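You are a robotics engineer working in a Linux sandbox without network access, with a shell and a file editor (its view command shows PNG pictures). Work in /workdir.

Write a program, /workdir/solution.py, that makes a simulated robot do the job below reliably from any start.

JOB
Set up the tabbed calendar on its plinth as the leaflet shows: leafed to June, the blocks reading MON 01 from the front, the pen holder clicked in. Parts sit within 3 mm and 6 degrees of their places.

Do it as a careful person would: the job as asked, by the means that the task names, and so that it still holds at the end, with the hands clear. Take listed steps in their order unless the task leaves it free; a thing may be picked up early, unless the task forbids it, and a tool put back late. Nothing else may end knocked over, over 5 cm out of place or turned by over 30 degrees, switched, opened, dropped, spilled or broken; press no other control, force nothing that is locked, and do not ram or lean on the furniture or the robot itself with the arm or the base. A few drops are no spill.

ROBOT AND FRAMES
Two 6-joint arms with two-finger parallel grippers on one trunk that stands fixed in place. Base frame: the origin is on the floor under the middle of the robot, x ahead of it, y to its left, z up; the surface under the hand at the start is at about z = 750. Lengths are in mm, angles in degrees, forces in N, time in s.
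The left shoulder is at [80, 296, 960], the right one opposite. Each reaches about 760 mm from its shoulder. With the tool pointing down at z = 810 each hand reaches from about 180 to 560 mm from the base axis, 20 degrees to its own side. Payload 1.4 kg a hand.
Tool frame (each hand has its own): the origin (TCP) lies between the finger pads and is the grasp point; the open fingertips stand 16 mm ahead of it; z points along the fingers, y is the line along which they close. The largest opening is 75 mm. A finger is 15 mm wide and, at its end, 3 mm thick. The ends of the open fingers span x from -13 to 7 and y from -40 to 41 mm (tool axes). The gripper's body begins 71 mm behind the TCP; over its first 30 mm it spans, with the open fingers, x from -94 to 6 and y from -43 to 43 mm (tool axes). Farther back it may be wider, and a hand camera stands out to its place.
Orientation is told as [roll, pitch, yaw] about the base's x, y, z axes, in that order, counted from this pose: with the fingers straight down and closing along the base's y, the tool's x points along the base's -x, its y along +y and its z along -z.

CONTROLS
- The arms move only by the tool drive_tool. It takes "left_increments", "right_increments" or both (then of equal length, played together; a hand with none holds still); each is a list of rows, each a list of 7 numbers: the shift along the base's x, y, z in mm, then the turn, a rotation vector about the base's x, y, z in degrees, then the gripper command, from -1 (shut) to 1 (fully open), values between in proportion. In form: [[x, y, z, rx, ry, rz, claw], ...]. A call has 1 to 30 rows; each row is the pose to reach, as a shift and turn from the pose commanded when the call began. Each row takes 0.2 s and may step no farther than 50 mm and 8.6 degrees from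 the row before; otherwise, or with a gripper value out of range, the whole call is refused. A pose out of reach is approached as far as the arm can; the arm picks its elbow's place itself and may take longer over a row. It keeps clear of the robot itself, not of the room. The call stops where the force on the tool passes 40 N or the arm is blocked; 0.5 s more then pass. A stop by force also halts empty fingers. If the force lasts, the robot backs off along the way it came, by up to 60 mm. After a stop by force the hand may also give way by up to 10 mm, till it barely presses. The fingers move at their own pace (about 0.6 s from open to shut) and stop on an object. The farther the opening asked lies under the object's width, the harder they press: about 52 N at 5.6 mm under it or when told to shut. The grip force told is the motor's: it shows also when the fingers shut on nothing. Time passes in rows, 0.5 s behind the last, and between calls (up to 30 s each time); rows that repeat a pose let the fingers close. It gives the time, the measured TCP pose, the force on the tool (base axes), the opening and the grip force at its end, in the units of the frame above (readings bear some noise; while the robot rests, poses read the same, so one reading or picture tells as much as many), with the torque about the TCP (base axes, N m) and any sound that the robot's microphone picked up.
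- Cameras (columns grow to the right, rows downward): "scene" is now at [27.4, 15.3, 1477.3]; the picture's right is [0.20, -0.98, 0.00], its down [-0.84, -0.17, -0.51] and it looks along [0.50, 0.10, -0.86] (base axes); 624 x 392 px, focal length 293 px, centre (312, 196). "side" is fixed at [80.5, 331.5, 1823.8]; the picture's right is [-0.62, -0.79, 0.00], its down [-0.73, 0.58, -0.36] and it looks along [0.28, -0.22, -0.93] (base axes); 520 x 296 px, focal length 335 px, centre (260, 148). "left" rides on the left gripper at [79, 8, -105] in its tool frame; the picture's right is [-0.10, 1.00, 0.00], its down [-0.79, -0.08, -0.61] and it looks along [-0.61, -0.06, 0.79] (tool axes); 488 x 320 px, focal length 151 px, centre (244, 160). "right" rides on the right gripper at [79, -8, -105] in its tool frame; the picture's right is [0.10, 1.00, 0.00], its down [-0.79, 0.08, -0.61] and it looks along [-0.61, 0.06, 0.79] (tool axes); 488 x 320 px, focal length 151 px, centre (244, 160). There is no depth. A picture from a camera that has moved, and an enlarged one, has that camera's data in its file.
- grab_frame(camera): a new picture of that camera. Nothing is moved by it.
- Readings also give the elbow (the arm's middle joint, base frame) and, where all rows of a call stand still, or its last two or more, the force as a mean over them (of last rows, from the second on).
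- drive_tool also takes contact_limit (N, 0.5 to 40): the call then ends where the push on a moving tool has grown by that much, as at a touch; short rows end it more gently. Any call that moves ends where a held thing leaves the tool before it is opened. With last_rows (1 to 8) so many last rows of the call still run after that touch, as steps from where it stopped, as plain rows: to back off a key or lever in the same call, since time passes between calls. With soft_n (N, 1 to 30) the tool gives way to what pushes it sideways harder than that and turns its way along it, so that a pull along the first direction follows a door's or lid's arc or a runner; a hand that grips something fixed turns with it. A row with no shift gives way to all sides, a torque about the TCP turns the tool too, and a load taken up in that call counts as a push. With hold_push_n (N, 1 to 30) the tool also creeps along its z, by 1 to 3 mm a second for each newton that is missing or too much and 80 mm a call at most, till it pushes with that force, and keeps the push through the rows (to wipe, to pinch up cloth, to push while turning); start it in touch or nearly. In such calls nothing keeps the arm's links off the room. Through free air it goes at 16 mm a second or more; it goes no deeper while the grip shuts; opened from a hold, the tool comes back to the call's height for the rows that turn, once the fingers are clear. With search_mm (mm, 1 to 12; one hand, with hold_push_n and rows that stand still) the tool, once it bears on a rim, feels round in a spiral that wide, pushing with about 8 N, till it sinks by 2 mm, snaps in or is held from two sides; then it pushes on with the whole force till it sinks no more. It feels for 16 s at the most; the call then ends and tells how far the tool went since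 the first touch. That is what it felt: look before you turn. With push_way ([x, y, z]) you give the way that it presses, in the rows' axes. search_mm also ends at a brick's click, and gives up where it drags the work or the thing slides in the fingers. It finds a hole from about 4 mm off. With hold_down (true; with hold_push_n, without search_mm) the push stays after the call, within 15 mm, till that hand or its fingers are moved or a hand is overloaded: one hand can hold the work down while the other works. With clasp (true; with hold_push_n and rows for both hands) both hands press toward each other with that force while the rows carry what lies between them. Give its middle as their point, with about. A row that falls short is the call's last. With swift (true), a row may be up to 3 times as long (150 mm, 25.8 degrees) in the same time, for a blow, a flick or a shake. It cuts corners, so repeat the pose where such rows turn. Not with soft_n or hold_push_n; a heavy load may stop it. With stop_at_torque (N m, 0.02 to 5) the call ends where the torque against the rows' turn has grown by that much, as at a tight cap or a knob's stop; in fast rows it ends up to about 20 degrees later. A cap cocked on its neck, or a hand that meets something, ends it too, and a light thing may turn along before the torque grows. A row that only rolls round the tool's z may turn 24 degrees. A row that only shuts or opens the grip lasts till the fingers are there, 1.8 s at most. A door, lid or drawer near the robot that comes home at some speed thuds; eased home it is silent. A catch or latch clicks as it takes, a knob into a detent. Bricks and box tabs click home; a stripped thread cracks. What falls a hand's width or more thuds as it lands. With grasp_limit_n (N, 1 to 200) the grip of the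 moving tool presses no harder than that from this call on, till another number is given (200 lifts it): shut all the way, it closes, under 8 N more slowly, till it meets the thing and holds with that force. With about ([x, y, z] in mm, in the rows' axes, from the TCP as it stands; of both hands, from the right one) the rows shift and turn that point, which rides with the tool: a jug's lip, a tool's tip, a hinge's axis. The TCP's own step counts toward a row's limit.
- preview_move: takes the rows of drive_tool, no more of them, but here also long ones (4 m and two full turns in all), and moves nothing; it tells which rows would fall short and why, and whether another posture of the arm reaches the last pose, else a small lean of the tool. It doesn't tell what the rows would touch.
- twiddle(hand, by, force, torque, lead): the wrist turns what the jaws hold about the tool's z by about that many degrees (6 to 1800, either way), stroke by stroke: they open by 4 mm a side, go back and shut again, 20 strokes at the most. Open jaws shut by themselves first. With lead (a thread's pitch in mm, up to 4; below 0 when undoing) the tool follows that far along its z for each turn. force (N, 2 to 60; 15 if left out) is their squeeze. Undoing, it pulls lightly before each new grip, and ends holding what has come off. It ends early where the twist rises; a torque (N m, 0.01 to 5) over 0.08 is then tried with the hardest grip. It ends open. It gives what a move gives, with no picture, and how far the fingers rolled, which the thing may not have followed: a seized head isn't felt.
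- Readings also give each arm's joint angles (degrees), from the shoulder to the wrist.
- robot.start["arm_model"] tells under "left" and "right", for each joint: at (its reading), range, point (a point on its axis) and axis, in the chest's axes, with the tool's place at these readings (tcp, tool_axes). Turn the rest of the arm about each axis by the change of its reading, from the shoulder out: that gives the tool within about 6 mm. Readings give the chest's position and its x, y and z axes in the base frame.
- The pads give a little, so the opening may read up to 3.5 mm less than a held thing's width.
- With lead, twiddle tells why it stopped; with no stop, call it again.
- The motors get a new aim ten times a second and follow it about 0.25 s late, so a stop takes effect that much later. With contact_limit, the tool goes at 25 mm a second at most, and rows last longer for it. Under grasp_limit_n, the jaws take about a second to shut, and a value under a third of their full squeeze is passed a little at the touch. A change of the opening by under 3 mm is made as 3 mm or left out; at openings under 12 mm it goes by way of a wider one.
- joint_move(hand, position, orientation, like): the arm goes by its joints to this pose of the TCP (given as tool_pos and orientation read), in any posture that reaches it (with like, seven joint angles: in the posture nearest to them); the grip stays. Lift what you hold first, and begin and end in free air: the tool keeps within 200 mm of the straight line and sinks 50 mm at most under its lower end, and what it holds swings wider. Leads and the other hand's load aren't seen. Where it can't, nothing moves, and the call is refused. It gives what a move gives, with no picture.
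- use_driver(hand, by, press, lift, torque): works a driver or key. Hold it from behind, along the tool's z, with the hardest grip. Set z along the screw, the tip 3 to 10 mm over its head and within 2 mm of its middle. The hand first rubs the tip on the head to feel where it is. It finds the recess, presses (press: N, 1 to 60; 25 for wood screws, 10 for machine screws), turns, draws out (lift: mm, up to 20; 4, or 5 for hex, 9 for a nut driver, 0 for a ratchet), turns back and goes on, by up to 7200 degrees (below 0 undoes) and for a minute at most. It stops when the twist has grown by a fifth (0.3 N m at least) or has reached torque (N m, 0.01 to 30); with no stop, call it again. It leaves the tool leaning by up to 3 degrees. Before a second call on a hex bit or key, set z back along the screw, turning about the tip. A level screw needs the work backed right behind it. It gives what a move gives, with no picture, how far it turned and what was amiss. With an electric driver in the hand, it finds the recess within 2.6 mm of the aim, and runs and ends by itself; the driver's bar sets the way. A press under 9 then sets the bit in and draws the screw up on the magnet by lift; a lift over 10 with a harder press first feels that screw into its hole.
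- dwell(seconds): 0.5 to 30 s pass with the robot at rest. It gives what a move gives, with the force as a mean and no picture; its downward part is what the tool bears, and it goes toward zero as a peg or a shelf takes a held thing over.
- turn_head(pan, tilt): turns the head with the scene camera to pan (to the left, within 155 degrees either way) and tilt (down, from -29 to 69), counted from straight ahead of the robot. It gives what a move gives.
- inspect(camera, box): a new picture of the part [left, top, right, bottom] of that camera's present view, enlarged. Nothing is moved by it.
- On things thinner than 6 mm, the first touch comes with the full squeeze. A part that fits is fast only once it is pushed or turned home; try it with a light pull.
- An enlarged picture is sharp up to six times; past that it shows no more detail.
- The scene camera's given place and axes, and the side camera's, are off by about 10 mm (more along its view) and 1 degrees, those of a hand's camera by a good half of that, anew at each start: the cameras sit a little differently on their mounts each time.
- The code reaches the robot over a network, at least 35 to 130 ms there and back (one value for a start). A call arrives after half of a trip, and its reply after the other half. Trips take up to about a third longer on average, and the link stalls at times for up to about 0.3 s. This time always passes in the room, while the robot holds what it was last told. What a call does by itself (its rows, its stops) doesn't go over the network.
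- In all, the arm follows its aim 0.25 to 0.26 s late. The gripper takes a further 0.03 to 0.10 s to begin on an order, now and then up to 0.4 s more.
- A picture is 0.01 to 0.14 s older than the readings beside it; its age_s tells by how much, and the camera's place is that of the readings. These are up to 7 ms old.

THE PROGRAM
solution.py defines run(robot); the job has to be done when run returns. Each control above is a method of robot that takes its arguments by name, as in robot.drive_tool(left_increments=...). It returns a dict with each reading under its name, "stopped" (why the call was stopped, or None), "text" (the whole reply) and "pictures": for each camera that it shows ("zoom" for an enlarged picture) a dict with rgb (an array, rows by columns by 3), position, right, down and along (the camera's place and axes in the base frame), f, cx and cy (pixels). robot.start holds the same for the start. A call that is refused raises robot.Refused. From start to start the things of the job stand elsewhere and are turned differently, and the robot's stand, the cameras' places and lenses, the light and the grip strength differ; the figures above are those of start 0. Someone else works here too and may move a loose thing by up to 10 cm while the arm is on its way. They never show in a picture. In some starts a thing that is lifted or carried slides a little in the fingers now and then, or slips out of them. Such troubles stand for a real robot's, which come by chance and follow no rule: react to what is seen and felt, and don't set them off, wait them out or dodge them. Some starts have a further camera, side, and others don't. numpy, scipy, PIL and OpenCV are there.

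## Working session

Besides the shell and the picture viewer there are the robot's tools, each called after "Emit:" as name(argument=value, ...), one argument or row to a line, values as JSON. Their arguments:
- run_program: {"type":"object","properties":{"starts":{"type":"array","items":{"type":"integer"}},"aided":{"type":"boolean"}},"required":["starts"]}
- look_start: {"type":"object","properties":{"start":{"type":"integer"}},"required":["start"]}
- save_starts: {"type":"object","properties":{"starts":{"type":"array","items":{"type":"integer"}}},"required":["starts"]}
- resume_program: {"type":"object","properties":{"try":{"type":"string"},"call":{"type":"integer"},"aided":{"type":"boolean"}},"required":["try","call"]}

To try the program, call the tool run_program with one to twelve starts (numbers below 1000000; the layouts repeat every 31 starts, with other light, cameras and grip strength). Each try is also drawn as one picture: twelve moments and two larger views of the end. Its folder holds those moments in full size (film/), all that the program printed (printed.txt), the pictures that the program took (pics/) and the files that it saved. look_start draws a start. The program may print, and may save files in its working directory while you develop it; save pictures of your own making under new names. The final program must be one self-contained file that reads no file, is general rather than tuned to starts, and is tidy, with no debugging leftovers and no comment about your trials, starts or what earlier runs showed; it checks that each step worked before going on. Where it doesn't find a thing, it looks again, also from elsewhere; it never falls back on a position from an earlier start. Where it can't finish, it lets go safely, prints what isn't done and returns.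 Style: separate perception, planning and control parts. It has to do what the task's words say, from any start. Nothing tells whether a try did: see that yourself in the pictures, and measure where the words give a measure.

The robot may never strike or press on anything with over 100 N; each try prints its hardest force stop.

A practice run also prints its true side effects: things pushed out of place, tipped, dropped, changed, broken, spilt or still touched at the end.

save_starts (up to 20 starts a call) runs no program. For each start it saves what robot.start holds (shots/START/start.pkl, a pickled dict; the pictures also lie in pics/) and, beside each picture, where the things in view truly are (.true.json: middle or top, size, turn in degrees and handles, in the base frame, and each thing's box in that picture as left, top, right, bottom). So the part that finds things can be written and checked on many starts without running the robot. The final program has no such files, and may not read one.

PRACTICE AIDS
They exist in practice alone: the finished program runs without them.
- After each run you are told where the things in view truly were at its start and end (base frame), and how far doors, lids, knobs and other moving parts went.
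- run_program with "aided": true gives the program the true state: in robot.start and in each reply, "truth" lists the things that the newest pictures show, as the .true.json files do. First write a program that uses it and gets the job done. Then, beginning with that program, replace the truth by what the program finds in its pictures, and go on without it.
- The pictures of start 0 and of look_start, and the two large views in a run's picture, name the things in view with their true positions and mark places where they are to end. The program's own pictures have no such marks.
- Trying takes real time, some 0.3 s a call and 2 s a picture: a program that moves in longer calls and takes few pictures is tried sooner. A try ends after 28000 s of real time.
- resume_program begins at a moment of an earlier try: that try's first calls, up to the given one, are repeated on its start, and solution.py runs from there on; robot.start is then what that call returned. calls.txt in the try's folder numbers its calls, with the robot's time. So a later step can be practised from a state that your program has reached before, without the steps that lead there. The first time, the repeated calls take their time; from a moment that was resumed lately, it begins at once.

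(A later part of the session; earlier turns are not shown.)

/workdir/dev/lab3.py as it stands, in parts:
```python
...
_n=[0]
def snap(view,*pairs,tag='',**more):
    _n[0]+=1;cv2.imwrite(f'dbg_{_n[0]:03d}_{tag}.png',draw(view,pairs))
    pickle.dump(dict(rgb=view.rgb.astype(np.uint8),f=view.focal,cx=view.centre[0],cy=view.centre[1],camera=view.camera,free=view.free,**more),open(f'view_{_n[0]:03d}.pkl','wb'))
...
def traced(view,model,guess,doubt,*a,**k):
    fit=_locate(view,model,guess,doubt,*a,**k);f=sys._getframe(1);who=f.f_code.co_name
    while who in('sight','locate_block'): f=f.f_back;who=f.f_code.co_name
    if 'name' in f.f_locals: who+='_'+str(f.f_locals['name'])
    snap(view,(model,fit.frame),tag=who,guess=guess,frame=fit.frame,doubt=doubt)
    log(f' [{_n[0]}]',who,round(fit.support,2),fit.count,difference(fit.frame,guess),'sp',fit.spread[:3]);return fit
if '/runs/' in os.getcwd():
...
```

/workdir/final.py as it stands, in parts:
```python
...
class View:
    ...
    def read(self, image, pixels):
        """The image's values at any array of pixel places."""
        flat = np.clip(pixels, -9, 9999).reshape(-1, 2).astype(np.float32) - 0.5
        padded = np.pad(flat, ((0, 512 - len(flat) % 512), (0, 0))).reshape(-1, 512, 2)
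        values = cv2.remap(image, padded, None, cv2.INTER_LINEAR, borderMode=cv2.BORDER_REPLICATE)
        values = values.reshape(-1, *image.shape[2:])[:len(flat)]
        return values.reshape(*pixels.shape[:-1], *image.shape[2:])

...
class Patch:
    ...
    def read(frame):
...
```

```bash
cd /workdir && python3 - <<'E'
s=open('dev/lab3.py').read()
s=s.replace("""    snap(view,(model,fit.frame),tag=who,guess=guess,frame=fit.frame,doubt=doubt)
""","""    if DUMP[0] or fit.support<0.5: snap(view,(model,fit.frame),tag=who,guess=guess,frame=fit.frame,doubt=doubt)
    else: _n[0]+=1
""")
s=s.replace("_n=[0]\n","_n=[0];DUMP=[0]\n")
s=s.replace("cv2.imwrite(f'dbg_{_n[0]:03d}_{tag}.png'","cv2.imwrite(f'dbg_{_n[0]:03d}_{tag}.jpg'")
open('dev/lab3.py','w').write(s)
E
cat dbg; cat mont.py | head -30; du -sh runs/* | sort -h | tail -8; ls runs/061*; du -sh runs/061*/*; df -h /workdir | tail -1
```

```text
#!/bin/bash
# dbg RUNDIR cols scale patterns...
r=$(ls -d /workdir/runs/$1*|head -1); c=$2; s=$3; shift 3; rm -f /tmp/a.png; f=""
if [ $# -eq 0 ]; then f=$(ls $r/dbg_*.png); else for n in "$@"; do f="$f $(ls $r/$n*.png)"; done; fi
echo $f | sed "s#$r/##g"; python3 /workdir/mont.py /tmp/a.png $c $s $f
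import sys, cv2, numpy as np
def mont(files, out, cols=2, scale=1.0):
    ims=[cv2.imread(f) if isinstance(f,str) else f for f in files]
    ims=[cv2.resize(i,None,fx=scale,fy=scale,interpolation=cv2.INTER_CUBIC if scale>1 else cv2.INTER_AREA) for i in ims]
    h=max(i.shape[0] for i in ims); w=max(i.shape[1] for i in ims)
    rows=(len(ims)+cols-1)//cols
    M=np.zeros((rows*h,cols*w,3),np.uint8)
    for k,i in enumerate(ims):
        r,c=divmod(k,cols); M[r*h:r*h+i.shape[0],c*w:c*w+i.shape[1]]=i
    cv2.imwrite(out,M)
if __name__=='__main__':
    mont(sys.argv[4:],sys.argv[1],int(sys.argv[2]),float(sys.argv[3]))
122M	runs/049_start9
146M	runs/049_start8
158M	runs/050_start7
175M	runs/047_start5
181M	runs/047_start15
210M	runs/047_start12
293M	runs/049_start4
296M	runs/049_start2
runs/061_start31:
calls.txt
film
film.png
pics
printed.txt
solution.py

runs/061_start36:
calls.txt
film
film.png
pics
printed.txt
solution.py
12K	runs/061_start31/calls.txt
2.7M	runs/061_start31/film
1.5M	runs/061_start31/film.png
40M	runs/061_start31/pics
4.0K	runs/061_start31/printed.txt
128K	runs/061_start31/solution.py
12K	runs/061_start36/calls.txt
3.0M	runs/061_start36/film
1.6M	runs/061_start36/film.png
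40M	runs/061_start36/pics
4.0K	runs/061_start36/printed.txt
128K	runs/061_start36/solution.py
/dev/vda        252G  4.1G   78G   5% /
```

```bash
cd /workdir && sed -i 's/dbg_\*\.png/dbg_*.jpg/; s/\$n\*\.png/$n*.[pj][np]g/' dbg && rm -rf runs/04[0-9]_*/{pics,film} runs/04[0-9]_*/view_* runs/04[0-9]_*/dbg_* runs/050_*/{pics,film} runs/050_*/view_* runs/050_*/dbg_* runs/061*/pics; du -sh runs; ./rs
```

```text
588M	runs
```

Emit:
run_program(
  starts=[32,33,34,35,37,38,39,40,42,44],
  aided=true,
)

```text
start 32: the program ran to its end; ended at 498 s after 432 calls; force stops 0; side effects: none; picture: runs/062_start32/film.png
truly, at the start (base frame, mm): calendar plinth middle [446.0, 68.0, 764.0], turned -94.0 degrees; date cube middle [398.0, -157.0, 770.0], turned -68.0 degrees; tabbed calendar middle [426.0, 386.0, 794.0], turned -90.0 degrees; weekday block middle [357.0, -223.0, 770.0], turned -82.0 degrees; date cube middle [472.0, -331.0, 770.0], turned 153.0 degrees; desk pen middle [526.0, -244.0, 827.0], turned -90.0 degrees; pen holder middle [527.0, -186.0, 807.0], turned -90.0 degrees; desk pad middle [429.0, 86.0, 752.0], turned -90.0 degrees; back board middle [415.0, 386.0, 792.0], turned to -0.0 degrees (shut 0.0, open 28.0); tabbed january leaf middle [435.0, 384.0, 798.0], turned to -0.0 degrees (shut 0.0, open 329.0); tabbed march leaf middle [436.0, 384.0, 798.0], turned to -0.0 degrees (shut 0.0, open 329.0); tabbed may leaf middle [436.0, 384.0, 797.0], turned to -0.0 degrees (shut 0.0, open 329.0); tabbed july leaf middle [436.0, 384.0, 797.0], turned to -0.0 degrees (shut 0.0, open 329.0); tabbed september leaf middle [437.0, 384.0, 796.0], turned to -0.0 degrees (shut 0.0, open 329.0); tabbed november leaf middle [437.0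, 384.0, 796.0], turned to -0.0 degrees (shut 0.0, open 329.0); tabbed february leaf middle [435.0, 388.0, 798.0], turned to -0.0 degrees (shut 0.0, open 329.0)
truly, at the end (base frame, mm): calendar plinth middle [446.0, 68.0, 764.0], turned -94.0 degrees; date cube middle [385.0, 95.0, 782.0], turned -94.0 degrees; tabbed calendar middle [458.0, 84.0, 855.0], turned -95.0 degrees; weekday block middle [389.0, 152.0, 782.0], turned -94.0 degrees; date cube middle [382.0, 55.0, 782.0], turned -94.0 degrees; desk pen middle [385.0, -64.0, 846.0], turned -64.0 degrees; pen holder middle [383.0, -62.0, 791.0], turned -15.0 degrees; memo block middle [454.0, 386.0, 773.0], turned -91.0 degrees; pen middle [440.0, -610.0, 755.0], turned -10.0 degrees; pen middle [400.0, -655.0, 755.0], turned 5.0 degrees; highlighter middle [420.0, -705.0, 759.0], turned -4.0 degrees
truly, parts that move: back board turns from 0 (shut) to 28 (open) degrees: -0 at the start, -0 to 28 on the way, 28 at the end; tabbed january leaf turns from 0 (shut) to 329 (open) degrees: -0 at the start, -0 to 329.9 on the way, 329.2 at the end; tabbed march leaf turns from 0 (shut) to 329 (open) degrees: -0 at the start, -0 to 329.8 on the way, 329.2 at the end; tabbed may leaf turns from 0 (shut) to 329 (open) degrees: -0 at the start, -0 to 329.3 on the way, 329.2 at the end; tabbed july leaf turns from 0 (shut) to 329 (open) degrees: -0 at the start, -0 to -0 on the way, -0 at the end; tabbed september leaf turns from 0 (shut) to 329 (open) degrees: -0 at the start, -0 to -0 on the way, -0 at the end; tabbed november leaf turns from 0 (shut) to 329 (open) degrees: -0 at the start, -0 to -0 on the way, -0 at the end; tabbed february leaf turns from 0 (shut) to 329 (open) degrees: -0 at the start, -0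 to 329.9 on the way, 329.2 at the end
Trouble: the pen holder did not sink into its hole.
The calendar is set up.

start 33: the program ran to its end; ended at 509 s after 418 calls; force stops 0; side effects: none; picture: runs/062_start33/film.png
truly, at the start (base frame, mm): calendar plinth middle [470.0, -62.0, 764.0], turned 98.0 degrees; date cube middle [318.0, -32.0, 770.0], turned -13.0 degrees; tabbed calendar middle [426.0, 247.0, 794.0], turned -90.0 degrees; weekday block middle [365.0, -364.0, 770.0], turned -82.0 degrees; date cube middle [289.0, -281.0, 770.0], turned 43.0 degrees; desk pen middle [534.0, -383.0, 827.0], turned -90.0 degrees; pen holder middle [535.0, -325.0, 807.0], turned -90.0 degrees; back board middle [415.0, 246.0, 792.0], turned to -0.0 degrees (shut 0.0, open 28.0); tabbed january leaf middle [435.0, 245.0, 798.0], turned to -0.0 degrees (shut 0.0, open 329.0); tabbed march leaf middle [435.0, 245.0, 798.0], turned to -0.0 degrees (shut 0.0, open 329.0); tabbed may leaf middle [436.0, 245.0, 797.0], turned to -0.0 degrees (shut 0.0, open 329.0); tabbed july leaf middle [436.0, 245.0, 797.0], turned to -0.0 degrees (shut 0.0, open 329.0); tabbed september leaf middle [436.0, 245.0, 796.0], turned to -0.0 degrees (shut 0.0, open 329.0); tabbed february leaf middle [435.0, 249.0, 798.0], turned to -0.0 degrees (shut 0.0, open 329.0); tabbed november leaf middle [437.0, 245.0, 796.0], turned to -0.0 degrees (shut 0.0, open 329.0); tabbed april leaf middle [435.0, 249.0, 798.0], turned to -0.0 degrees (shut 0.0, open 329.0)
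truly, at the end (base frame, mm): calendar plinth middle [460.0, -89.0, 764.0], turned -90.0 degrees; date cube middle [398.0, -67.0, 782.0], turned -90.0 degrees; tabbed calendar middle [471.0, -72.0, 855.0], turned -90.0 degrees; weekday block middle [398.0, -9.0, 782.0], turned -90.0 degrees; date cube middle [398.0, -108.0, 782.0], turned -90.0 degrees; desk pen middle [406.0, -224.0, 846.0], turned -60.0 degrees; pen holder middle [407.0, -224.0, 791.0], turned 91.0 degrees; memo block middle [435.0, 249.0, 773.0], turned -95.0 degrees; pen middle [440.0, -710.0, 755.0], turned -10.0 degrees; pen middle [400.0, -755.0, 755.0], turned 5.0 degrees; drilled block middle [533.0, -353.0, 772.0], turned -90.0 degrees; highlighter middle [420.0, -805.0, 759.0], turned -4.0 degrees
truly, parts that move: back board turns from 0 (shut) to 28 (open) degrees: -0 at the start, -0 to 28 on the way, 28 at the end; tabbed january leaf turns from 0 (shut) to 329 (open) degrees: -0 at the start, -0 to 329.7 on the way, 329.2 at the end; tabbed march leaf turns from 0 (shut) to 329 (open) degrees: -0 at the start, -0 to 329.4 on the way, 329.2 at the end; tabbed may leaf turns from 0 (shut) to 329 (open) degrees: -0 at the start, -0 to 329.2 on the way, 329.2 at the end; tabbed july leaf turns from 0 (shut) to 329 (open) degrees: -0 at the start, -0 to -0 on the way, -0 at the end; tabbed september leaf turns from 0 (shut) to 329 (open) degrees: -0 at the start, -0 to -0 on the way, -0 at the end; tabbed february leaf turns from 0 (shut) to 329 (open) degrees: -0 at the start, -0 to 329.6 on the way, 329.2 at the end; tabbed november leaf turns from 0 (shut) to 329 (open) degrees: -0 at the start, -0 to -0 on the way, -0 at the end
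The calendar is set up.

start 34: the program ran to its end; ended at 525 s after 441 calls; force stops 0; side effects: none; picture: runs/062_start34/film.png
truly, at the start (base frame, mm): calendar plinth middle [510.0, 42.0, 764.0], turned -90.0 degrees; date cube middle [654.0, -266.0, 768.0], turned 10.0 degrees; tabbed calendar middle [480.0, 379.0, 794.0], turned -90.0 degrees; weekday block middle [396.0, -213.0, 770.0], turned -174.0 degrees; date cube middle [467.0, -317.0, 770.0], turned -122.0 degrees; desk pen middle [579.0, -251.0, 827.0], turned -90.0 degrees; pen holder middle [580.0, -193.0, 807.0], turned -90.0 degrees; desk pad middle [482.0, 79.0, 752.0], turned -90.0 degrees; back board middle [468.0, 379.0, 792.0], turned to -0.0 degrees (shut 0.0, open 28.0); tabbed january leaf middle [488.0, 377.0, 798.0], turned to -0.0 degrees (shut 0.0, open 329.0); tabbed march leaf middle [489.0, 377.0, 798.0], turned to -0.0 degrees (shut 0.0, open 329.0); tabbed may leaf middle [489.0, 377.0, 797.0], turned to -0.0 degrees (shut 0.0, open 329.0); tabbed july leaf middle [489.0, 377.0, 797.0], turned to -0.0 degrees (shut 0.0, open 329.0); tabbed september leaf middle [490.0, 377.0, 796.0], turned to -0.0 degrees (shut 0.0, open 329.0); tabbed november leaf middle [490.0, 377.0, 796.0], turned to -0.0 degrees (shut 0.0, open 329.0); tabbed february leaf middle [488.0, 381.0, 798.0], turned to -0.0 degrees (shut 0.0, open 329.0)
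truly, at the end (base frame, mm): calendar plinth middle [510.0, 42.0, 764.0], turned -90.0 degrees; date cube middle [447.0, 64.0, 782.0], turned -90.0 degrees; tabbed calendar middle [520.0, 60.0, 855.0], turned -90.0 degrees; weekday block middle [447.0, 122.0, 782.0], turned -91.0 degrees; date cube middle [447.0, 24.0, 782.0], turned -90.0 degrees; desk pen middle [453.0, -91.0, 846.0], turned -76.0 degrees; pen holder middle [455.0, -93.0, 791.0], turned -135.0 degrees; memo block middle [509.0, 379.0, 773.0], turned -91.0 degrees; pen middle [450.0, -655.0, 755.0], turned 5.0 degrees; pen middle [490.0, -610.0, 755.0], turned -10.0 degrees; highlighter middle [470.0, -705.0, 759.0], turned -4.0 degrees
truly, parts that move: back board turns from 0 (shut) to 28 (open) degrees: -0 at the start, -0 to 28 on the way, 28 at the end; tabbed january leaf turns from 0 (shut) to 329 (open) degrees: -0 at the start, -0 to 329.3 on the way, 329.2 at the end; tabbed march leaf turns from 0 (shut) to 329 (open) degrees: -0 at the start, -0 to 329.3 on the way, 329.2 at the end; tabbed may leaf turns from 0 (shut) to 329 (open) degrees: -0 at the start, -0 to 329.3 on the way, 329.2 at the end; tabbed july leaf turns from 0 (shut) to 329 (open) degrees: -0 at the start, -0 to -0 on the way, -0 at the end; tabbed september leaf turns from 0 (shut) to 329 (open) degrees: -0 at the start, -0 to -0 on the way, -0 at the end; tabbed november leaf turns from 0 (shut) to 329 (open) degrees: -0 at the start, -0 to -0 on the way, -0 at the end; tabbed february leaf turns from 0 (shut) to 329 (open) degrees: -0 at the start, -0 to 329.3 on the way, 329.2 at the end
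The calendar is set up.

start 35: the program ran to its end; ended at 498 s after 400 calls; force stops 0; side effects: none; picture: runs/062_start35/film.png
truly, at the start (base frame, mm): calendar plinth middle [464.0, -58.0, 764.0], turned -89.0 degrees; date cube middle [351.0, -436.0, 770.0], turned -138.0 degrees; tabbed calendar middle [427.0, 279.0, 794.0], turned -89.0 degrees; weekday block middle [403.0, -339.0, 770.0], turned -92.0 degrees; date cube middle [293.0, -216.0, 770.0], turned -32.0 degrees; desk pen middle [539.0, -350.0, 827.0], turned -89.0 degrees; pen holder middle [539.0, -292.0, 807.0], turned -89.0 degrees; back board middle [415.0, 279.0, 792.0], turned to -0.0 degrees (shut 0.0, open 28.0); desk pad middle [435.0, -21.0, 752.0], turned -89.0 degrees; tabbed january leaf middle [436.0, 277.0, 798.0], turned to -0.0 degrees (shut 0.0, open 329.0); tabbed march leaf middle [436.0, 277.0, 798.0], turned to -0.0 degrees (shut 0.0, open 329.0); tabbed may leaf middle [436.0, 277.0, 797.0], turned to -0.0 degrees (shut 0.0, open 329.0); tabbed july leaf middle [437.0, 277.0, 797.0], turned to -0.0 degrees (shut 0.0, open 329.0); tabbed september leaf middle [437.0, 277.0, 796.0], turned to -0.0 degrees (shut 0.0, open 329.0); tabbed february leaf middle [435.0, 281.0, 798.0], turned to -0.0 degrees (shut 0.0, open 329.0); tabbed november leaf middle [437.0, 277.0, 796.0], turned to -0.0 degrees (shut 0.0, open 329.0)
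truly, at the end (base frame, mm): calendar plinth middle [464.0, -58.0, 764.0], turned -89.0 degrees; date cube middle [401.0, -36.0, 782.0], turned -89.0 degrees; tabbed calendar middle [476.0, -40.0, 855.0], turned -90.0 degrees; weekday block middle [400.0, 21.0, 782.0], turned -89.0 degrees; date cube middle [402.0, -78.0, 782.0], turned -89.0 degrees; desk pen middle [413.0, -195.0, 846.0], turned 1.0 degrees; pen holder middle [412.0, -193.0, 791.0], turned 94.0 degrees; pen middle [440.0, -660.0, 755.0], turned -10.0 degrees; pen middle [400.0, -705.0, 755.0], turned 5.0 degrees; memo block middle [454.0, 279.0, 773.0], turned -91.0 degrees; highlighter middle [420.0, -755.0, 759.0], turned -4.0 degrees; drilled block middle [538.0, -320.0, 772.0], turned -91.0 degrees
truly, parts that move: back board turns from 0 (shut) to 28 (open) degrees: -0 at the start, -0 to 28 on the way, 28 at the end; tabbed january leaf turns from 0 (shut) to 329 (open) degrees: -0 at the start, -0 to 329.8 on the way, 329.2 at the end; tabbed march leaf turns from 0 (shut) to 329 (open) degrees: -0 at the start, -0 to 329.4 on the way, 329.2 at the end; tabbed may leaf turns from 0 (shut) to 329 (open) degrees: -0 at the start, -0 to 329.2 on the way, 329.2 at the end; tabbed july leaf turns from 0 (shut) to 329 (open) degrees: -0 at the start, -0 to -0 on the way, -0 at the end; tabbed september leaf turns from 0 (shut) to 329 (open) degrees: -0 at the start, -0 to -0 on the way, -0 at the end; tabbed february leaf turns from 0 (shut) to 329 (open) degrees: -0 at the start, -0 to 329.8 on the way, 329.2 at the end; tabbed november leaf turns from 0 (shut) to 329 (open) degrees: -0 at the start, -0 to -0 on the way, -0 at the end
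The calendar is set up.

start 37: the program ran to its end; ended at 464 s after 381 calls; force stops 0; side effects: none; picture: runs/062_start37/film.png
truly, at the start (base frame, mm): calendar plinth middle [505.0, 39.0, 764.0], turned -90.0 degrees; date cube middle [455.0, -334.0, 770.0], turned 112.0 degrees; tabbed calendar middle [473.0, 377.0, 794.0], turned -90.0 degrees; weekday block middle [407.0, -233.0, 770.0], turned -82.0 degrees; date cube middle [339.0, -297.0, 770.0], turned -173.0 degrees; desk pen middle [576.0, -253.0, 827.0], turned -90.0 degrees; pen holder middle [577.0, -195.0, 807.0], turned -90.0 degrees; desk pad middle [477.0, 77.0, 752.0], turned -90.0 degrees; back board middle [462.0, 377.0, 792.0], turned to -0.0 degrees (shut 0.0, open 28.0); tabbed january leaf middle [482.0, 375.0, 798.0], turned to -0.0 degrees (shut 0.0, open 329.0); pen middle [450.0, -655.0, 755.0], turned 5.0 degrees; tabbed march leaf middle [482.0, 375.0, 798.0], turned to -0.0 degrees (shut 0.0, open 329.0); tabbed may leaf middle [483.0, 375.0, 797.0], turned to -0.0 degrees (shut 0.0, open 329.0); tabbed september leaf middle [483.0, 375.0, 796.0], turned to -0.0 degrees (shut 0.0, open 329.0); pen middle [490.0, -610.0, 755.0], turned -10.0 degrees; tabbed november leaf middle [484.0, 375.0, 796.0], turned to -0.0 degrees (shut 0.0, open 329.0)
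truly, at the end (base frame, mm): calendar plinth middle [505.0, 39.0, 764.0], turned -90.0 degrees; date cube middle [443.0, 62.0, 782.0], turned -90.0 degrees; tabbed calendar middle [516.0, 58.0, 855.0], turned -90.0 degrees; weekday block middle [443.0, 119.0, 782.0], turned -90.0 degrees; date cube middle [443.0, 22.0, 782.0], turned -90.0 degrees; desk pen middle [449.0, -96.0, 846.0], turned -91.0 degrees; pen holder middle [452.0, -95.0, 791.0], turned -135.0 degrees; memo block middle [502.0, 377.0, 773.0], turned -90.0 degrees; pen middle [450.0, -655.0, 755.0], turned 5.0 degrees; pen middle [490.0, -610.0, 755.0], turned -10.0 degrees; highlighter middle [470.0, -705.0, 759.0], turned -4.0 degrees
truly, parts that move: back board turns from 0 (shut) to 28 (open) degrees: -0 at the start, -0 to 28 on the way, 28 at the end; tabbed january leaf turns from 0 (shut) to 329 (open) degrees: -0 at the start, -0 to 330.1 on the way, 329.2 at the end; tabbed march leaf turns from 0 (shut) to 329 (open) degrees: -0 at the start, -0 to 329.5 on the way, 329.2 at the end; tabbed may leaf turns from 0 (shut) to 329 (open) degrees: -0 at the start, -0 to 329.2 on the way, 329.2 at the end; tabbed september leaf turns from 0 (shut) to 329 (open) degrees: -0 at the start, -0 to -0 on the way, -0 at the end; tabbed november leaf turns from 0 (shut) to 329 (open) degrees: -0 at the start, -0 to -0 on the way, -0 at the end; tabbed february leaf turns from 0 (shut) to 329 (open) degrees: -0 at the start, -0 to 329.8 on the way, 329.2 at the end; tabbed april leaf turns from 0 (shut) to 329 (open) degrees: -0 at the start, -0 to 329.3 on the way, 329.2 at the end
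The calendar is set up.

start 38: the program ran to its end; ended at 531 s after 410 calls; force stops 0; side effects: none; picture: runs/062_start38/film.png
truly, at the start (base frame, mm): calendar plinth middle [459.0, 44.0, 764.0], turned -90.0 degrees; date cube middle [275.0, 0.0, 770.0], turned 40.0 degrees; tabbed calendar middle [428.0, 382.0, 794.0], turned -90.0 degrees; weekday block middle [354.0, -212.0, 770.0], turned 173.0 degrees; date cube middle [295.0, -82.0, 770.0], turned 81.0 degrees; desk pen middle [529.0, -248.0, 827.0], turned -90.0 degrees; pen holder middle [530.0, -190.0, 807.0], turned -90.0 degrees; desk pad middle [431.0, 82.0, 752.0], turned -90.0 degrees; pen middle [440.0, -560.0, 755.0], turned -10.0 degrees; pen middle [400.0, -605.0, 755.0], turned 5.0 degrees; back board middle [417.0, 382.0, 792.0], turned to -0.0 degrees (shut 0.0, open 28.0); tabbed january leaf middle [437.0, 380.0, 798.0], turned to -0.0 degrees (shut 0.0, open 329.0); tabbed march leaf middle [437.0, 380.0, 798.0], turned to -0.0 degrees (shut 0.0, open 329.0); tabbed may leaf middle [437.0, 380.0, 797.0], turned to -0.0 degrees (shut 0.0, open 329.0); tabbed july leaf middle [438.0, 380.0, 797.0], turned to -0.0 degrees (shut 0.0, open 329.0); tabbed september leaf middle [438.0, 380.0, 796.0], turned to -0.0 degrees (shut 0.0, open 329.0)
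truly, at the end (base frame, mm): calendar plinth middle [459.0, 45.0, 764.0], turned -90.0 degrees; date cube middle [396.0, 67.0, 782.0], turned -90.0 degrees; tabbed calendar middle [470.0, 63.0, 855.0], turned -90.0 degrees; weekday block middle [397.0, 125.0, 782.0], turned -90.0 degrees; date cube middle [396.0, 27.0, 782.0], turned -90.0 degrees; desk pen middle [402.0, -90.0, 846.0], turned -75.0 degrees; pen holder middle [405.0, -90.0, 791.0], turned -136.0 degrees; pen middle [400.0, -605.0, 755.0], turned 5.0 degrees; memo block middle [456.0, 382.0, 773.0], turned -91.0 degrees; pen middle [440.0, -560.0, 755.0], turned -10.0 degrees; highlighter middle [420.0, -655.0, 759.0], turned -4.0 degrees; pad of post slips middle [370.0, -800.0, 754.0], turned -86.0 degrees
truly, parts that move: back board turns from 0 (shut) to 28 (open) degrees: -0 at the start, -0 to 28 on the way, 28 at the end; tabbed january leaf turns from 0 (shut) to 329 (open) degrees: -0 at the start, -0 to 329.4 on the way, 329.2 at the end; tabbed march leaf turns from 0 (shut) to 329 (open) degrees: -0 at the start, -0 to 329.2 on the way, 329.2 at the end; tabbed may leaf turns from 0 (shut) to 329 (open) degrees: -0 at the start, -0 to 329.2 on the way, 329.2 at the end; tabbed july leaf turns from 0 (shut) to 329 (open) degrees: -0 at the start, -0 to -0 on the way, -0 at the end; tabbed september leaf turns from 0 (shut) to 329 (open) degrees: -0 at the start, -0 to -0 on the way, -0 at the end; tabbed february leaf turns from 0 (shut) to 329 (open) degrees: -0 at the start, -0 to 329.4 on the way, 329.2 at the end; tabbed april leaf turns from 0 (shut) to 329 (open) degrees: -0 at the start, -0 to 329.2 on the way, 329.2 at the end
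The calendar is set up.

start 39: the program ran to its end; ended at 486 s after 392 calls; force stops 0; side effects: none; picture: runs/062_start39/film.png
truly, at the start (base frame, mm): calendar plinth middle [455.0, -82.0, 764.0], turned -90.0 degrees; date cube middle [443.0, -450.0, 770.0], turned 46.0 degrees; tabbed calendar middle [423.0, 256.0, 794.0], turned -90.0 degrees; weekday block middle [356.0, -354.0, 770.0], turned -82.0 degrees; date cube middle [296.0, -284.0, 770.0], turned -98.0 degrees; desk pen middle [525.0, -375.0, 827.0], turned -90.0 degrees; pen holder middle [526.0, -317.0, 807.0], turned -90.0 degrees; desk pad middle [427.0, -44.0, 752.0], turned -90.0 degrees; back board middle [412.0, 256.0, 792.0], turned to -0.0 degrees (shut 0.0, open 28.0); tabbed january leaf middle [432.0, 254.0, 798.0], turned to -0.0 degrees (shut 0.0, open 329.0); tabbed march leaf middle [432.0, 254.0, 798.0], turned to -0.0 degrees (shut 0.0, open 329.0); tabbed may leaf middle [433.0, 254.0, 797.0], turned to -0.0 degrees (shut 0.0, open 329.0); tabbed july leaf middle [433.0, 254.0, 797.0], turned to -0.0 degrees (shut 0.0, open 329.0); tabbed september leaf middle [433.0, 254.0, 796.0], turned to -0.0 degrees (shut 0.0, open 329.0); tabbed november leaf middle [434.0, 254.0, 796.0], turned to -0.0 degrees (shut 0.0, open 329.0); tabbed february leaf middle [432.0, 257.0, 798.0], turned to -0.0 degrees (shut 0.0, open 329.0)
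truly, at the end (base frame, mm): calendar plinth middle [454.0, -82.0, 764.0], turned -90.0 degrees; date cube middle [392.0, -59.0, 782.0], turned -90.0 degrees; tabbed calendar middle [466.0, -63.0, 855.0], turned -91.0 degrees; weekday block middle [392.0, -2.0, 782.0], turned -90.0 degrees; date cube middle [392.0, -100.0, 782.0], turned -90.0 degrees; desk pen middle [402.0, -218.0, 846.0], turned -74.0 degrees; pen holder middle [401.0, -216.0, 791.0], turned 122.0 degrees; memo block middle [436.0, 255.0, 773.0], turned -97.0 degrees; drilled block middle [525.0, -345.0, 772.0], turned -90.0 degrees; pen middle [440.0, -710.0, 755.0], turned -10.0 degrees; pen middle [400.0, -755.0, 755.0], turned 5.0 degrees; highlighter middle [420.0, -805.0, 759.0], turned -4.0 degrees
truly, parts that move: back board turns from 0 (shut) to 28 (open) degrees: -0 at the start, -0 to 28 on the way, 28 at the end; tabbed january leaf turns from 0 (shut) to 329 (open) degrees: -0 at the start, -0 to 329.5 on the way, 329.2 at the end; tabbed march leaf turns from 0 (shut) to 329 (open) degrees: -0 at the start, -0 to 329.4 on the way, 329.2 at the end; tabbed may leaf turns from 0 (shut) to 329 (open) degrees: -0 at the start, -0 to 329.2 on the way, 329.2 at the end; tabbed july leaf turns from 0 (shut) to 329 (open) degrees: -0 at the start, -0 to -0 on the way, -0 at the end; tabbed september leaf turns from 0 (shut) to 329 (open) degrees: -0 at the start, -0 to -0 on the way, -0 at the end; tabbed november leaf turns from 0 (shut) to 329 (open) degrees: -0 at the start, -0 to -0 on the way, -0 at the end; tabbed february leaf turns from 0 (shut) to 329 (open) degrees: -0 at the start, -0 to 329.5 on the way, 329.2 at the end
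The calendar is set up.

start 40: the program ran to its end; ended at 477 s after 396 calls; force stops 0; side effects: none; picture: runs/062_start40/film.png
truly, at the start (base frame, mm): calendar plinth middle [459.0, 31.0, 764.0], turned -90.0 degrees; date cube middle [318.0, -33.0, 770.0], turned 39.0 degrees; tabbed calendar middle [425.0, 369.0, 794.0], turned -90.0 degrees; weekday block middle [349.0, -227.0, 770.0], turned -41.0 degrees; date cube middle [426.0, -369.0, 769.0], turned 150.0 degrees; desk pen middle [533.0, -261.0, 827.0], turned -90.0 degrees; pen holder middle [533.0, -203.0, 807.0], turned -90.0 degrees; desk pad middle [431.0, 69.0, 752.0], turned -90.0 degrees; back board middle [413.0, 369.0, 792.0], turned to -0.0 degrees (shut 0.0, open 28.0); tabbed january leaf middle [434.0, 367.0, 798.0], turned to -0.0 degrees (shut 0.0, open 329.0); tabbed march leaf middle [434.0, 367.0, 798.0], turned to -0.0 degrees (shut 0.0, open 329.0); pen middle [440.0, -610.0, 755.0], turned -10.0 degrees; tabbed may leaf middle [434.0, 367.0, 797.0], turned to -0.0 degrees (shut 0.0, open 329.0); tabbed july leaf middle [434.0, 367.0, 797.0], turned to -0.0 degrees (shut 0.0, open 329.0); tabbed september leaf middle [435.0, 367.0, 796.0], turned to -0.0 degrees (shut 0.0, open 329.0); tabbed november leaf middle [435.0, 367.0, 796.0], turned to -0.0 degrees (shut 0.0, open 329.0)
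truly, at the end (base frame, mm): calendar plinth middle [459.0, 32.0, 764.0], turned -90.0 degrees; date cube middle [396.0, 55.0, 782.0], turned -90.0 degrees; tabbed calendar middle [469.0, 48.0, 855.0], turned -90.0 degrees; weekday block middle [396.0, 112.0, 782.0], turned -90.0 degrees; date cube middle [396.0, 13.0, 782.0], turned -90.0 degrees; desk pen middle [406.0, -103.0, 846.0], turned -14.0 degrees; pen holder middle [406.0, -103.0, 791.0], turned -74.0 degrees; memo block middle [453.0, 369.0, 773.0], turned -90.0 degrees; pen middle [440.0, -610.0, 755.0], turned -10.0 degrees; pen middle [400.0, -655.0, 755.0], turned 5.0 degrees; highlighter middle [420.0, -705.0, 759.0], turned -4.0 degrees; drilled block middle [531.0, -232.0, 772.0], turned -90.0 degrees
truly, parts that move: back board turns from 0 (shut) to 28 (open) degrees: -0 at the start, -0 to 28 on the way, 28 at the end; tabbed january leaf turns from 0 (shut) to 329 (open) degrees: -0 at the start, -0 to 329.2 on the way, 329.2 at the end; tabbed march leaf turns from 0 (shut) to 329 (open) degrees: -0 at the start, -0 to 329.2 on the way, 329.2 at the end; tabbed may leaf turns from 0 (shut) to 329 (open) degrees: -0 at the start, -0 to 329.2 on the way, 329.2 at the end; tabbed july leaf turns from 0 (shut) to 329 (open) degrees: -0 at the start, -0 to -0 on the way, -0 at the end; tabbed september leaf turns from 0 (shut) to 329 (open) degrees: -0 at the start, -0 to -0 on the way, -0 at the end; tabbed november leaf turns from 0 (shut) to 329 (open) degrees: -0 at the start, -0 to -0 on the way, -0 at the end; tabbed february leaf turns from 0 (shut) to 329 (open) degrees: -0 at the start, -0 to 329.2 on the way, 329.2 at the end
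The calendar is set up.

start 42: the program ran to its end; ended at 566 s after 437 calls; force stops 0; side effects: none; picture: runs/062_start42/film.png
truly, at the start (base frame, mm): calendar plinth middle [466.0, 62.0, 764.0], turned -90.0 degrees; date cube middle [283.0, -119.0, 770.0], turned 106.0 degrees; tabbed calendar middle [433.0, 400.0, 794.0], turned -90.0 degrees; weekday block middle [391.0, -213.0, 770.0], turned 173.0 degrees; date cube middle [347.0, -278.0, 770.0], turned 63.0 degrees; desk pen middle [537.0, -230.0, 827.0], turned -90.0 degrees; pen holder middle [538.0, -172.0, 807.0], turned -90.0 degrees; desk pad middle [438.0, 100.0, 752.0], turned -90.0 degrees; back board middle [422.0, 400.0, 792.0], turned to -0.0 degrees (shut 0.0, open 28.0); tabbed january leaf middle [442.0, 398.0, 798.0], turned to -0.0 degrees (shut 0.0, open 329.0); tabbed march leaf middle [443.0, 398.0, 798.0], turned to -0.0 degrees (shut 0.0, open 329.0); tabbed may leaf middle [443.0, 398.0, 797.0], turned to -0.0 degrees (shut 0.0, open 329.0); tabbed july leaf middle [443.0, 398.0, 797.0], turned to -0.0 degrees (shut 0.0, open 329.0); tabbed september leaf middle [444.0, 398.0, 796.0], turned to -0.0 degrees (shut 0.0, open 329.0); tabbed november leaf middle [444.0, 398.0, 796.0], turned to -0.0 degrees (shut 0.0, open 329.0); tabbed february leaf middle [442.0, 402.0, 798.0], turned to -0.0 degrees (shut 0.0, open 329.0)
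truly, at the end (base frame, mm): calendar plinth middle [466.0, 62.0, 764.0], turned -90.0 degrees; date cube middle [403.0, 84.0, 782.0], turned -90.0 degrees; tabbed calendar middle [476.0, 80.0, 855.0], turned -90.0 degrees; weekday block middle [403.0, 142.0, 782.0], turned -90.0 degrees; date cube middle [403.0, 43.0, 782.0], turned -90.0 degrees; desk pen middle [410.0, -75.0, 846.0], turned -14.0 degrees; pen holder middle [412.0, -73.0, 791.0], turned -78.0 degrees; pen middle [400.0, -605.0, 755.0], turned 5.0 degrees; memo block middle [462.0, 399.0, 773.0], turned -91.0 degrees; pen middle [440.0, -560.0, 755.0], turned -10.0 degrees; highlighter middle [420.0, -655.0, 759.0], turned -4.0 degrees; pad of post slips middle [370.0, -800.0, 754.0], turned -86.0 degrees; sticky notes middle [590.0, -630.0, 755.0], turned -78.0 degrees
truly, parts that move: back board turns from 0 (shut) to 28 (open) degrees: -0 at the start, -0 to 28 on the way, 28 at the end; tabbed january leaf turns from 0 (shut) to 329 (open) degrees: -0 at the start, -0 to 329.6 on the way, 329.2 at the end; tabbed march leaf turns from 0 (shut) to 329 (open) degrees: -0 at the start, -0 to 329.2 on the way, 329.2 at the end; tabbed may leaf turns from 0 (shut) to 329 (open) degrees: -0 at the start, -0 to 329.2 on the way, 329.2 at the end; tabbed july leaf turns from 0 (shut) to 329 (open) degrees: -0 at the start, -0 to -0 on the way, -0 at the end; tabbed september leaf turns from 0 (shut) to 329 (open) degrees: -0 at the start, -0 to -0 on the way, -0 at the end; tabbed november leaf turns from 0 (shut) to 329 (open) degrees: -0 at the start, -0 to -0 on the way, -0 at the end; tabbed february leaf turns from 0 (shut) to 329 (open) degrees: -0 at the start, -0 to 329.6 on the way, 329.2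 at the end
The calendar is set up.

start 44: the program ran to its end; ended at 480 s after 386 calls; force stops 0; side effects: none; picture: runs/062_start44/film.png
truly, at the start (base frame, mm): calendar plinth middle [416.0, -88.0, 764.0], turned -90.0 degrees; date cube middle [418.0, -419.0, 770.0], turned 125.0 degrees; tabbed calendar middle [383.0, 250.0, 794.0], turned -90.0 degrees; weekday block middle [350.0, -368.0, 770.0], turned -169.0 degrees; date cube middle [479.0, -478.0, 770.0], turned 166.0 degrees; desk pen middle [487.0, -380.0, 827.0], turned -90.0 degrees; pen holder middle [488.0, -322.0, 807.0], turned -90.0 degrees; desk pad middle [388.0, -50.0, 752.0], turned -90.0 degrees; back board middle [372.0, 250.0, 792.0], turned to -0.0 degrees (shut 0.0, open 28.0); tabbed january leaf middle [392.0, 248.0, 798.0], turned to -0.0 degrees (shut 0.0, open 329.0); tabbed march leaf middle [393.0, 248.0, 798.0], turned to -0.0 degrees (shut 0.0, open 329.0); tabbed may leaf middle [393.0, 248.0, 797.0], turned to -0.0 degrees (shut 0.0, open 329.0); tabbed july leaf middle [393.0, 248.0, 797.0], turned to -0.0 degrees (shut 0.0, open 329.0); tabbed september leaf middle [394.0, 248.0, 796.0], turned to -0.0 degrees (shut 0.0, open 329.0); tabbed november leaf middle [394.0, 248.0, 796.0], turned to -0.0 degrees (shut 0.0, open 329.0); tabbed february leaf middle [392.0, 252.0, 798.0], turned to -0.0 degrees (shut 0.0, open 329.0)
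truly, at the end (base frame, mm): calendar plinth middle [416.0, -87.0, 764.0], turned -90.0 degrees; date cube middle [353.0, -64.0, 782.0], turned -90.0 degrees; tabbed calendar middle [427.0, -69.0, 855.0], turned -90.0 degrees; weekday block middle [353.0, -8.0, 782.0], turned -90.0 degrees; date cube middle [353.0, -106.0, 782.0], turned -90.0 degrees; desk pen middle [365.0, -223.0, 846.0], turned -75.0 degrees; pen holder middle [363.0, -222.0, 791.0], turned 148.0 degrees; memo block middle [411.0, 245.0, 773.0], turned -93.0 degrees; pen middle [390.0, -710.0, 755.0], turned -10.0 degrees; drilled block middle [484.0, -350.0, 772.0], turned -91.0 degrees; pen middle [350.0, -755.0, 755.0], turned 5.0 degrees; highlighter middle [370.0, -805.0, 759.0], turned -4.0 degrees
truly, parts that move: back board turns from 0 (shut) to 28 (open) degrees: -0 at the start, -0 to 28 on the way, 28 at the end; tabbed january leaf turns from 0 (shut) to 329 (open) degrees: -0 at the start, -0 to 329.4 on the way, 329.2 at the end; tabbed march leaf turns from 0 (shut) to 329 (open) degrees: -0 at the start, -0 to 329.2 on the way, 329.2 at the end; tabbed may leaf turns from 0 (shut) to 329 (open) degrees: -0 at the start, -0 to 329.2 on the way, 329.2 at the end; tabbed july leaf turns from 0 (shut) to 329 (open) degrees: -0 at the start, -0 to -0 on the way, -0 at the end; tabbed september leaf turns from 0 (shut) to 329 (open) degrees: -0 at the start, -0 to -0 on the way, -0 at the end; tabbed november leaf turns from 0 (shut) to 329 (open) degrees: -0 at the start, -0 to -0 on the way, -0 at the end; tabbed february leaf turns from 0 (shut) to 329 (open) degrees: -0 at the start, -0 to 329.2 on the way, 329.2 at the end
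Trouble: the left hand missed the calendar.
The calendar is set up.
```

```bash
cd /workdir; rm -rf runs/062*/pics; du -sh runs; ./sm 062 | grep -E '^==|TROUBLE|END|HALT'; for d in runs/062*; do echo $d $(grep -E '^## (calendar_is_centred True|is_seated_[a-z]+ True)' $d/log.txt | head -6 | sed -E 's/.*call ([0-9]+).*/\1/'); done; grep -n -B12 'TROUBLE' runs/062_start44/log.txt | cut -c1-150; grep -n 'lift_calendar' runs/062_start44/trace.txt | head -20 | cut -c1-170
```

```text
1.3G	runs
== 062_start32
TROUBLE seat_holder the pen holder did not sink into its hole call 341 t 417.5 [0.0, 17.1]
END cube[0. -0.3 -0.3] 0/0 cale[0.8 -0.4 -0.8] -1/76 bloc[-0.2 -0.3 -0.3] 0/0 cube[-0.9 -0.5 -0.3] 0/0 pen[1.8 1.8 0. ] 30/3 hold[-0. -0.4 0. ] 79/0
== 062_start33
END cube[0.7 0.4 -0.3] 0/0 cale[0.6 -0.3 -0.8] 0/76 bloc[-0.4 0.4 -0.3] 0/0 cube[0.7 0.4 -0.3] 0/0 pen[0.9 -0.6 0. ] 30/0 hold[0.9 0.4 0. ] -179/0
== 062_start34
END cube[0.7 -0.6 -0.3] 0/0 cale[-0.4 -1.3 -0.8] 0/76 bloc[-0.4 -0.6 -0.3] -1/0 cube[-0.3 -0.6 -0.3] 0/0 pen[-1.1 -3.6 0. ] 14/4 hold[0.9 -1.6 0. ] -45/1
== 062_start35
END cube[-0.4 -0.2 -0.3] 0/0 cale[-0.2 1. -0.8] -1/76 bloc[-0.5 -0.2 -0.3] 0/0 cube[0.6 0.1 -0.3] 0/0 pen[2. 0. 0.] 90/2 hold[-0. -0.9 0. ] -177/0
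== 062_start37
END cube[-0.3 0.4 -0.3] 0/0 cale[-1.4 -0.3 -0.8] 0/76 bloc[-0.4 0.4 -0.3] 0/0 cube[-1.3 0.4 -0.3] 0/0 pen[0.9 -2.6 0. ] -1/2 hold[-0.1 0.4 0. ] -45/1
== 062_start38
END cube[0.7 -0.6 -0.3] 0/0 cale[-0.4 -0.3 -0.8] 0/76 bloc[-0.4 0.4 -0.3] 0/0 cube[-0.3 -0.6 -0.3] 0/0 pen[0.9 -3.6 0. ] 15/2 hold[0.9 -0.6 0. ] -46/1
== 062_start39
END cube[-0.3 0.4 -0.3] 0/0 cale[-1.4 0.7 -0.8] -1/76 bloc[-0.4 0.4 -0.3] 0/0 cube[-0.3 0.4 -0.3] 0/0 pen[1.9 1.4 0. ] 16/3 hold[-0.1 0.4 0. ] -148/0
== 062_start40
END cube[-0.3 -0.6 -0.3] 0/0 cale[1.6 -1.3 -0.8] 0/76 bloc[-0.4 -0.6 -0.3] 0/0 cube[0.7 -0.6 -0.3] 0/0 pen[0.9 0.4 0. ] 76/0 hold[0.9 0.4 0. ] 16/0
== 062_start42
END cube[0.7 -0.6 -0.3] 0/0 cale[-0.4 -1.3 -0.8] 0/76 bloc[-0.4 -0.6 -0.3] 0/0 cube[0.7 -0.6 -0.3] 0/0 pen[2.9 -2.6 0. ] 76/2 hold[0.9 -0.6 0. ] 12/2
== 062_start44
TROUBLE stand_calendar the left hand missed the calendar call 60 t 72.2 [0.0, 75.0]
END cube[-0.3 -0.6 -0.3] 0/0 cale[-0.4 -0.3 -0.8] 0/76 bloc[0.6 -0.6 -0.3] 0/0 cube[0.7 -0.6 -0.3] 0/0 pen[1.9 2.4 0. ] 15/2 hold[0.9 0.4 0. ] -122/0
runs/062_start32 189 225 264 303 383 418
runs/062_start33 199 228 262 315 367 404
runs/062_start34 183 229 299 335 385 427
runs/062_start35 190 225 268 305 350 386
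runs/062_start37 171 207 243 279 326 367
runs/062_start38 168 210 246 305 358 396
runs/062_start39 174 212 264 294 344 378
runs/062_start40 176 215 248 284 339 382
runs/062_start42 173 213 272 334 383 423
runs/062_start44 183 218 254 287 337 372
25- [24] calibrate 0.73 163 [ 2.2  3.6  0.2  0.3 -0.2  0.2] sp [0.3 0.2 0.3]
26- [25] sight_large_plinth 0.84 225 [ 0.1  0.  -0.2 -0.   0.1  0. ] sp [0.1 0.1 0.2]
27-## get_ready None  call 46 t 55.5 
28-## is_ready True  call 46 t 55.5 
29- [26] sight_large_plinth 0.84 225 [-0.  -0.  -0.2 -0.   0.1 -0. ] sp [0.1 0.1 0.2]
30-## plinth_faces_front True  call 47 t 55.5 
31-## calendar_stands False  call 47 t 55.5 
32- [27] sight_large_plinth 0.83 223 [-0.  -0.  -0.2 -0.   0.1  0. ] sp [0.1 0.1 0.2]
33- [28] sight_large_calendar 0.58 75 [-0.1 -0.  -0.   0.   0.1 -0. ] sp [0.2 0.1 0.3]
34- [29] learn_print 0.67 87 [-1.1 -0.3  0.2 -0.1  0.9  0. ] sp [0.4 0.3 0.6]
35- [30] lift_calendar 0.99 221 [-3.4  2.2 -3.3  0.7  1.  -0.1] sp [0.1 0.1 0.2]
36- [31] lift_calendar 0.93 190 [-5.1  1.8 -6.4  0.2  0.7  0.1] sp [0.2 0.1 0.2]
37:## TROUBLE stand_calendar the left hand missed the calendar call 60 t 72.2 [0.0, 75.0]
16:51 58.5 l 7 lift_calendar/go/send2 [319.5, 277.8, 947.4] [9.6, -17.6, -31.2] w 75.0 0.1 F [2.0, 1.3, 0.4]  
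17:53 60.2 l 1 lift_calendar/open_to/send2 [319.5, 277.7, 947.4] [9.5, -17.6, -31.3] w 58.1 0.1 F [1.6, 0.3, 1.5]  
18:54 64.2 l 17 lift_calendar/go/send2 [276.3, 357.6, 863.0] [-48.9, 17.0, 64.3] w 58.1 0.0 F [0.5, 2.2, 1.3]  
24:59 69.7 l 1 lift_calendar/open_to/send2 [309.4, 334.4, 800.1] [-48.8, 17.4, 64.3] w 0.0 39.8 F [-0.3, 0.7, 0.9]  
25:60 72.2 l 9 lift_calendar/glide/send2 [325.3, 323.5, 947.2] [-48.7, 17.1, 64.2] w 0.0 40.0 F [-0.8, 0.0, -3.6]  
30:70 81.4 l 7 lift_calendar/go/send2 [344.0, 273.0, 950.4] [9.6, -17.9, -40.6] w 0.0 40.2 F [0.2, 0.8, 0.4]  
31:72 83.3 l 1 lift_calendar/open_to/send2 [342.8, 273.1, 950.1] [9.4, -18.0, -40.4] w 58.1 0.0 F [3.1, -0.8, 1.2]  
32:73 87.4 l 17 lift_calendar/go/send2 [312.3, 358.8, 864.8] [-56.6, 14.4, 52.9] w 58.1 0.0 F [1.3, 0.8, 1.8]  
37:77 92.0 l 1 lift_calendar/open_to/send2 [351.8, 326.5, 829.2] [-65.5, 16.0, 50.5] w 4.8 51.9 F [2.7, 0.3, 4.2]  
38:78 94.2 l 8 lift_calendar/glide/send2 [355.3, 321.4, 938.9] [-54.3, 14.5, 54.1] w 3.7 52.0 F [0.4, 0.0, -4.8]  
```

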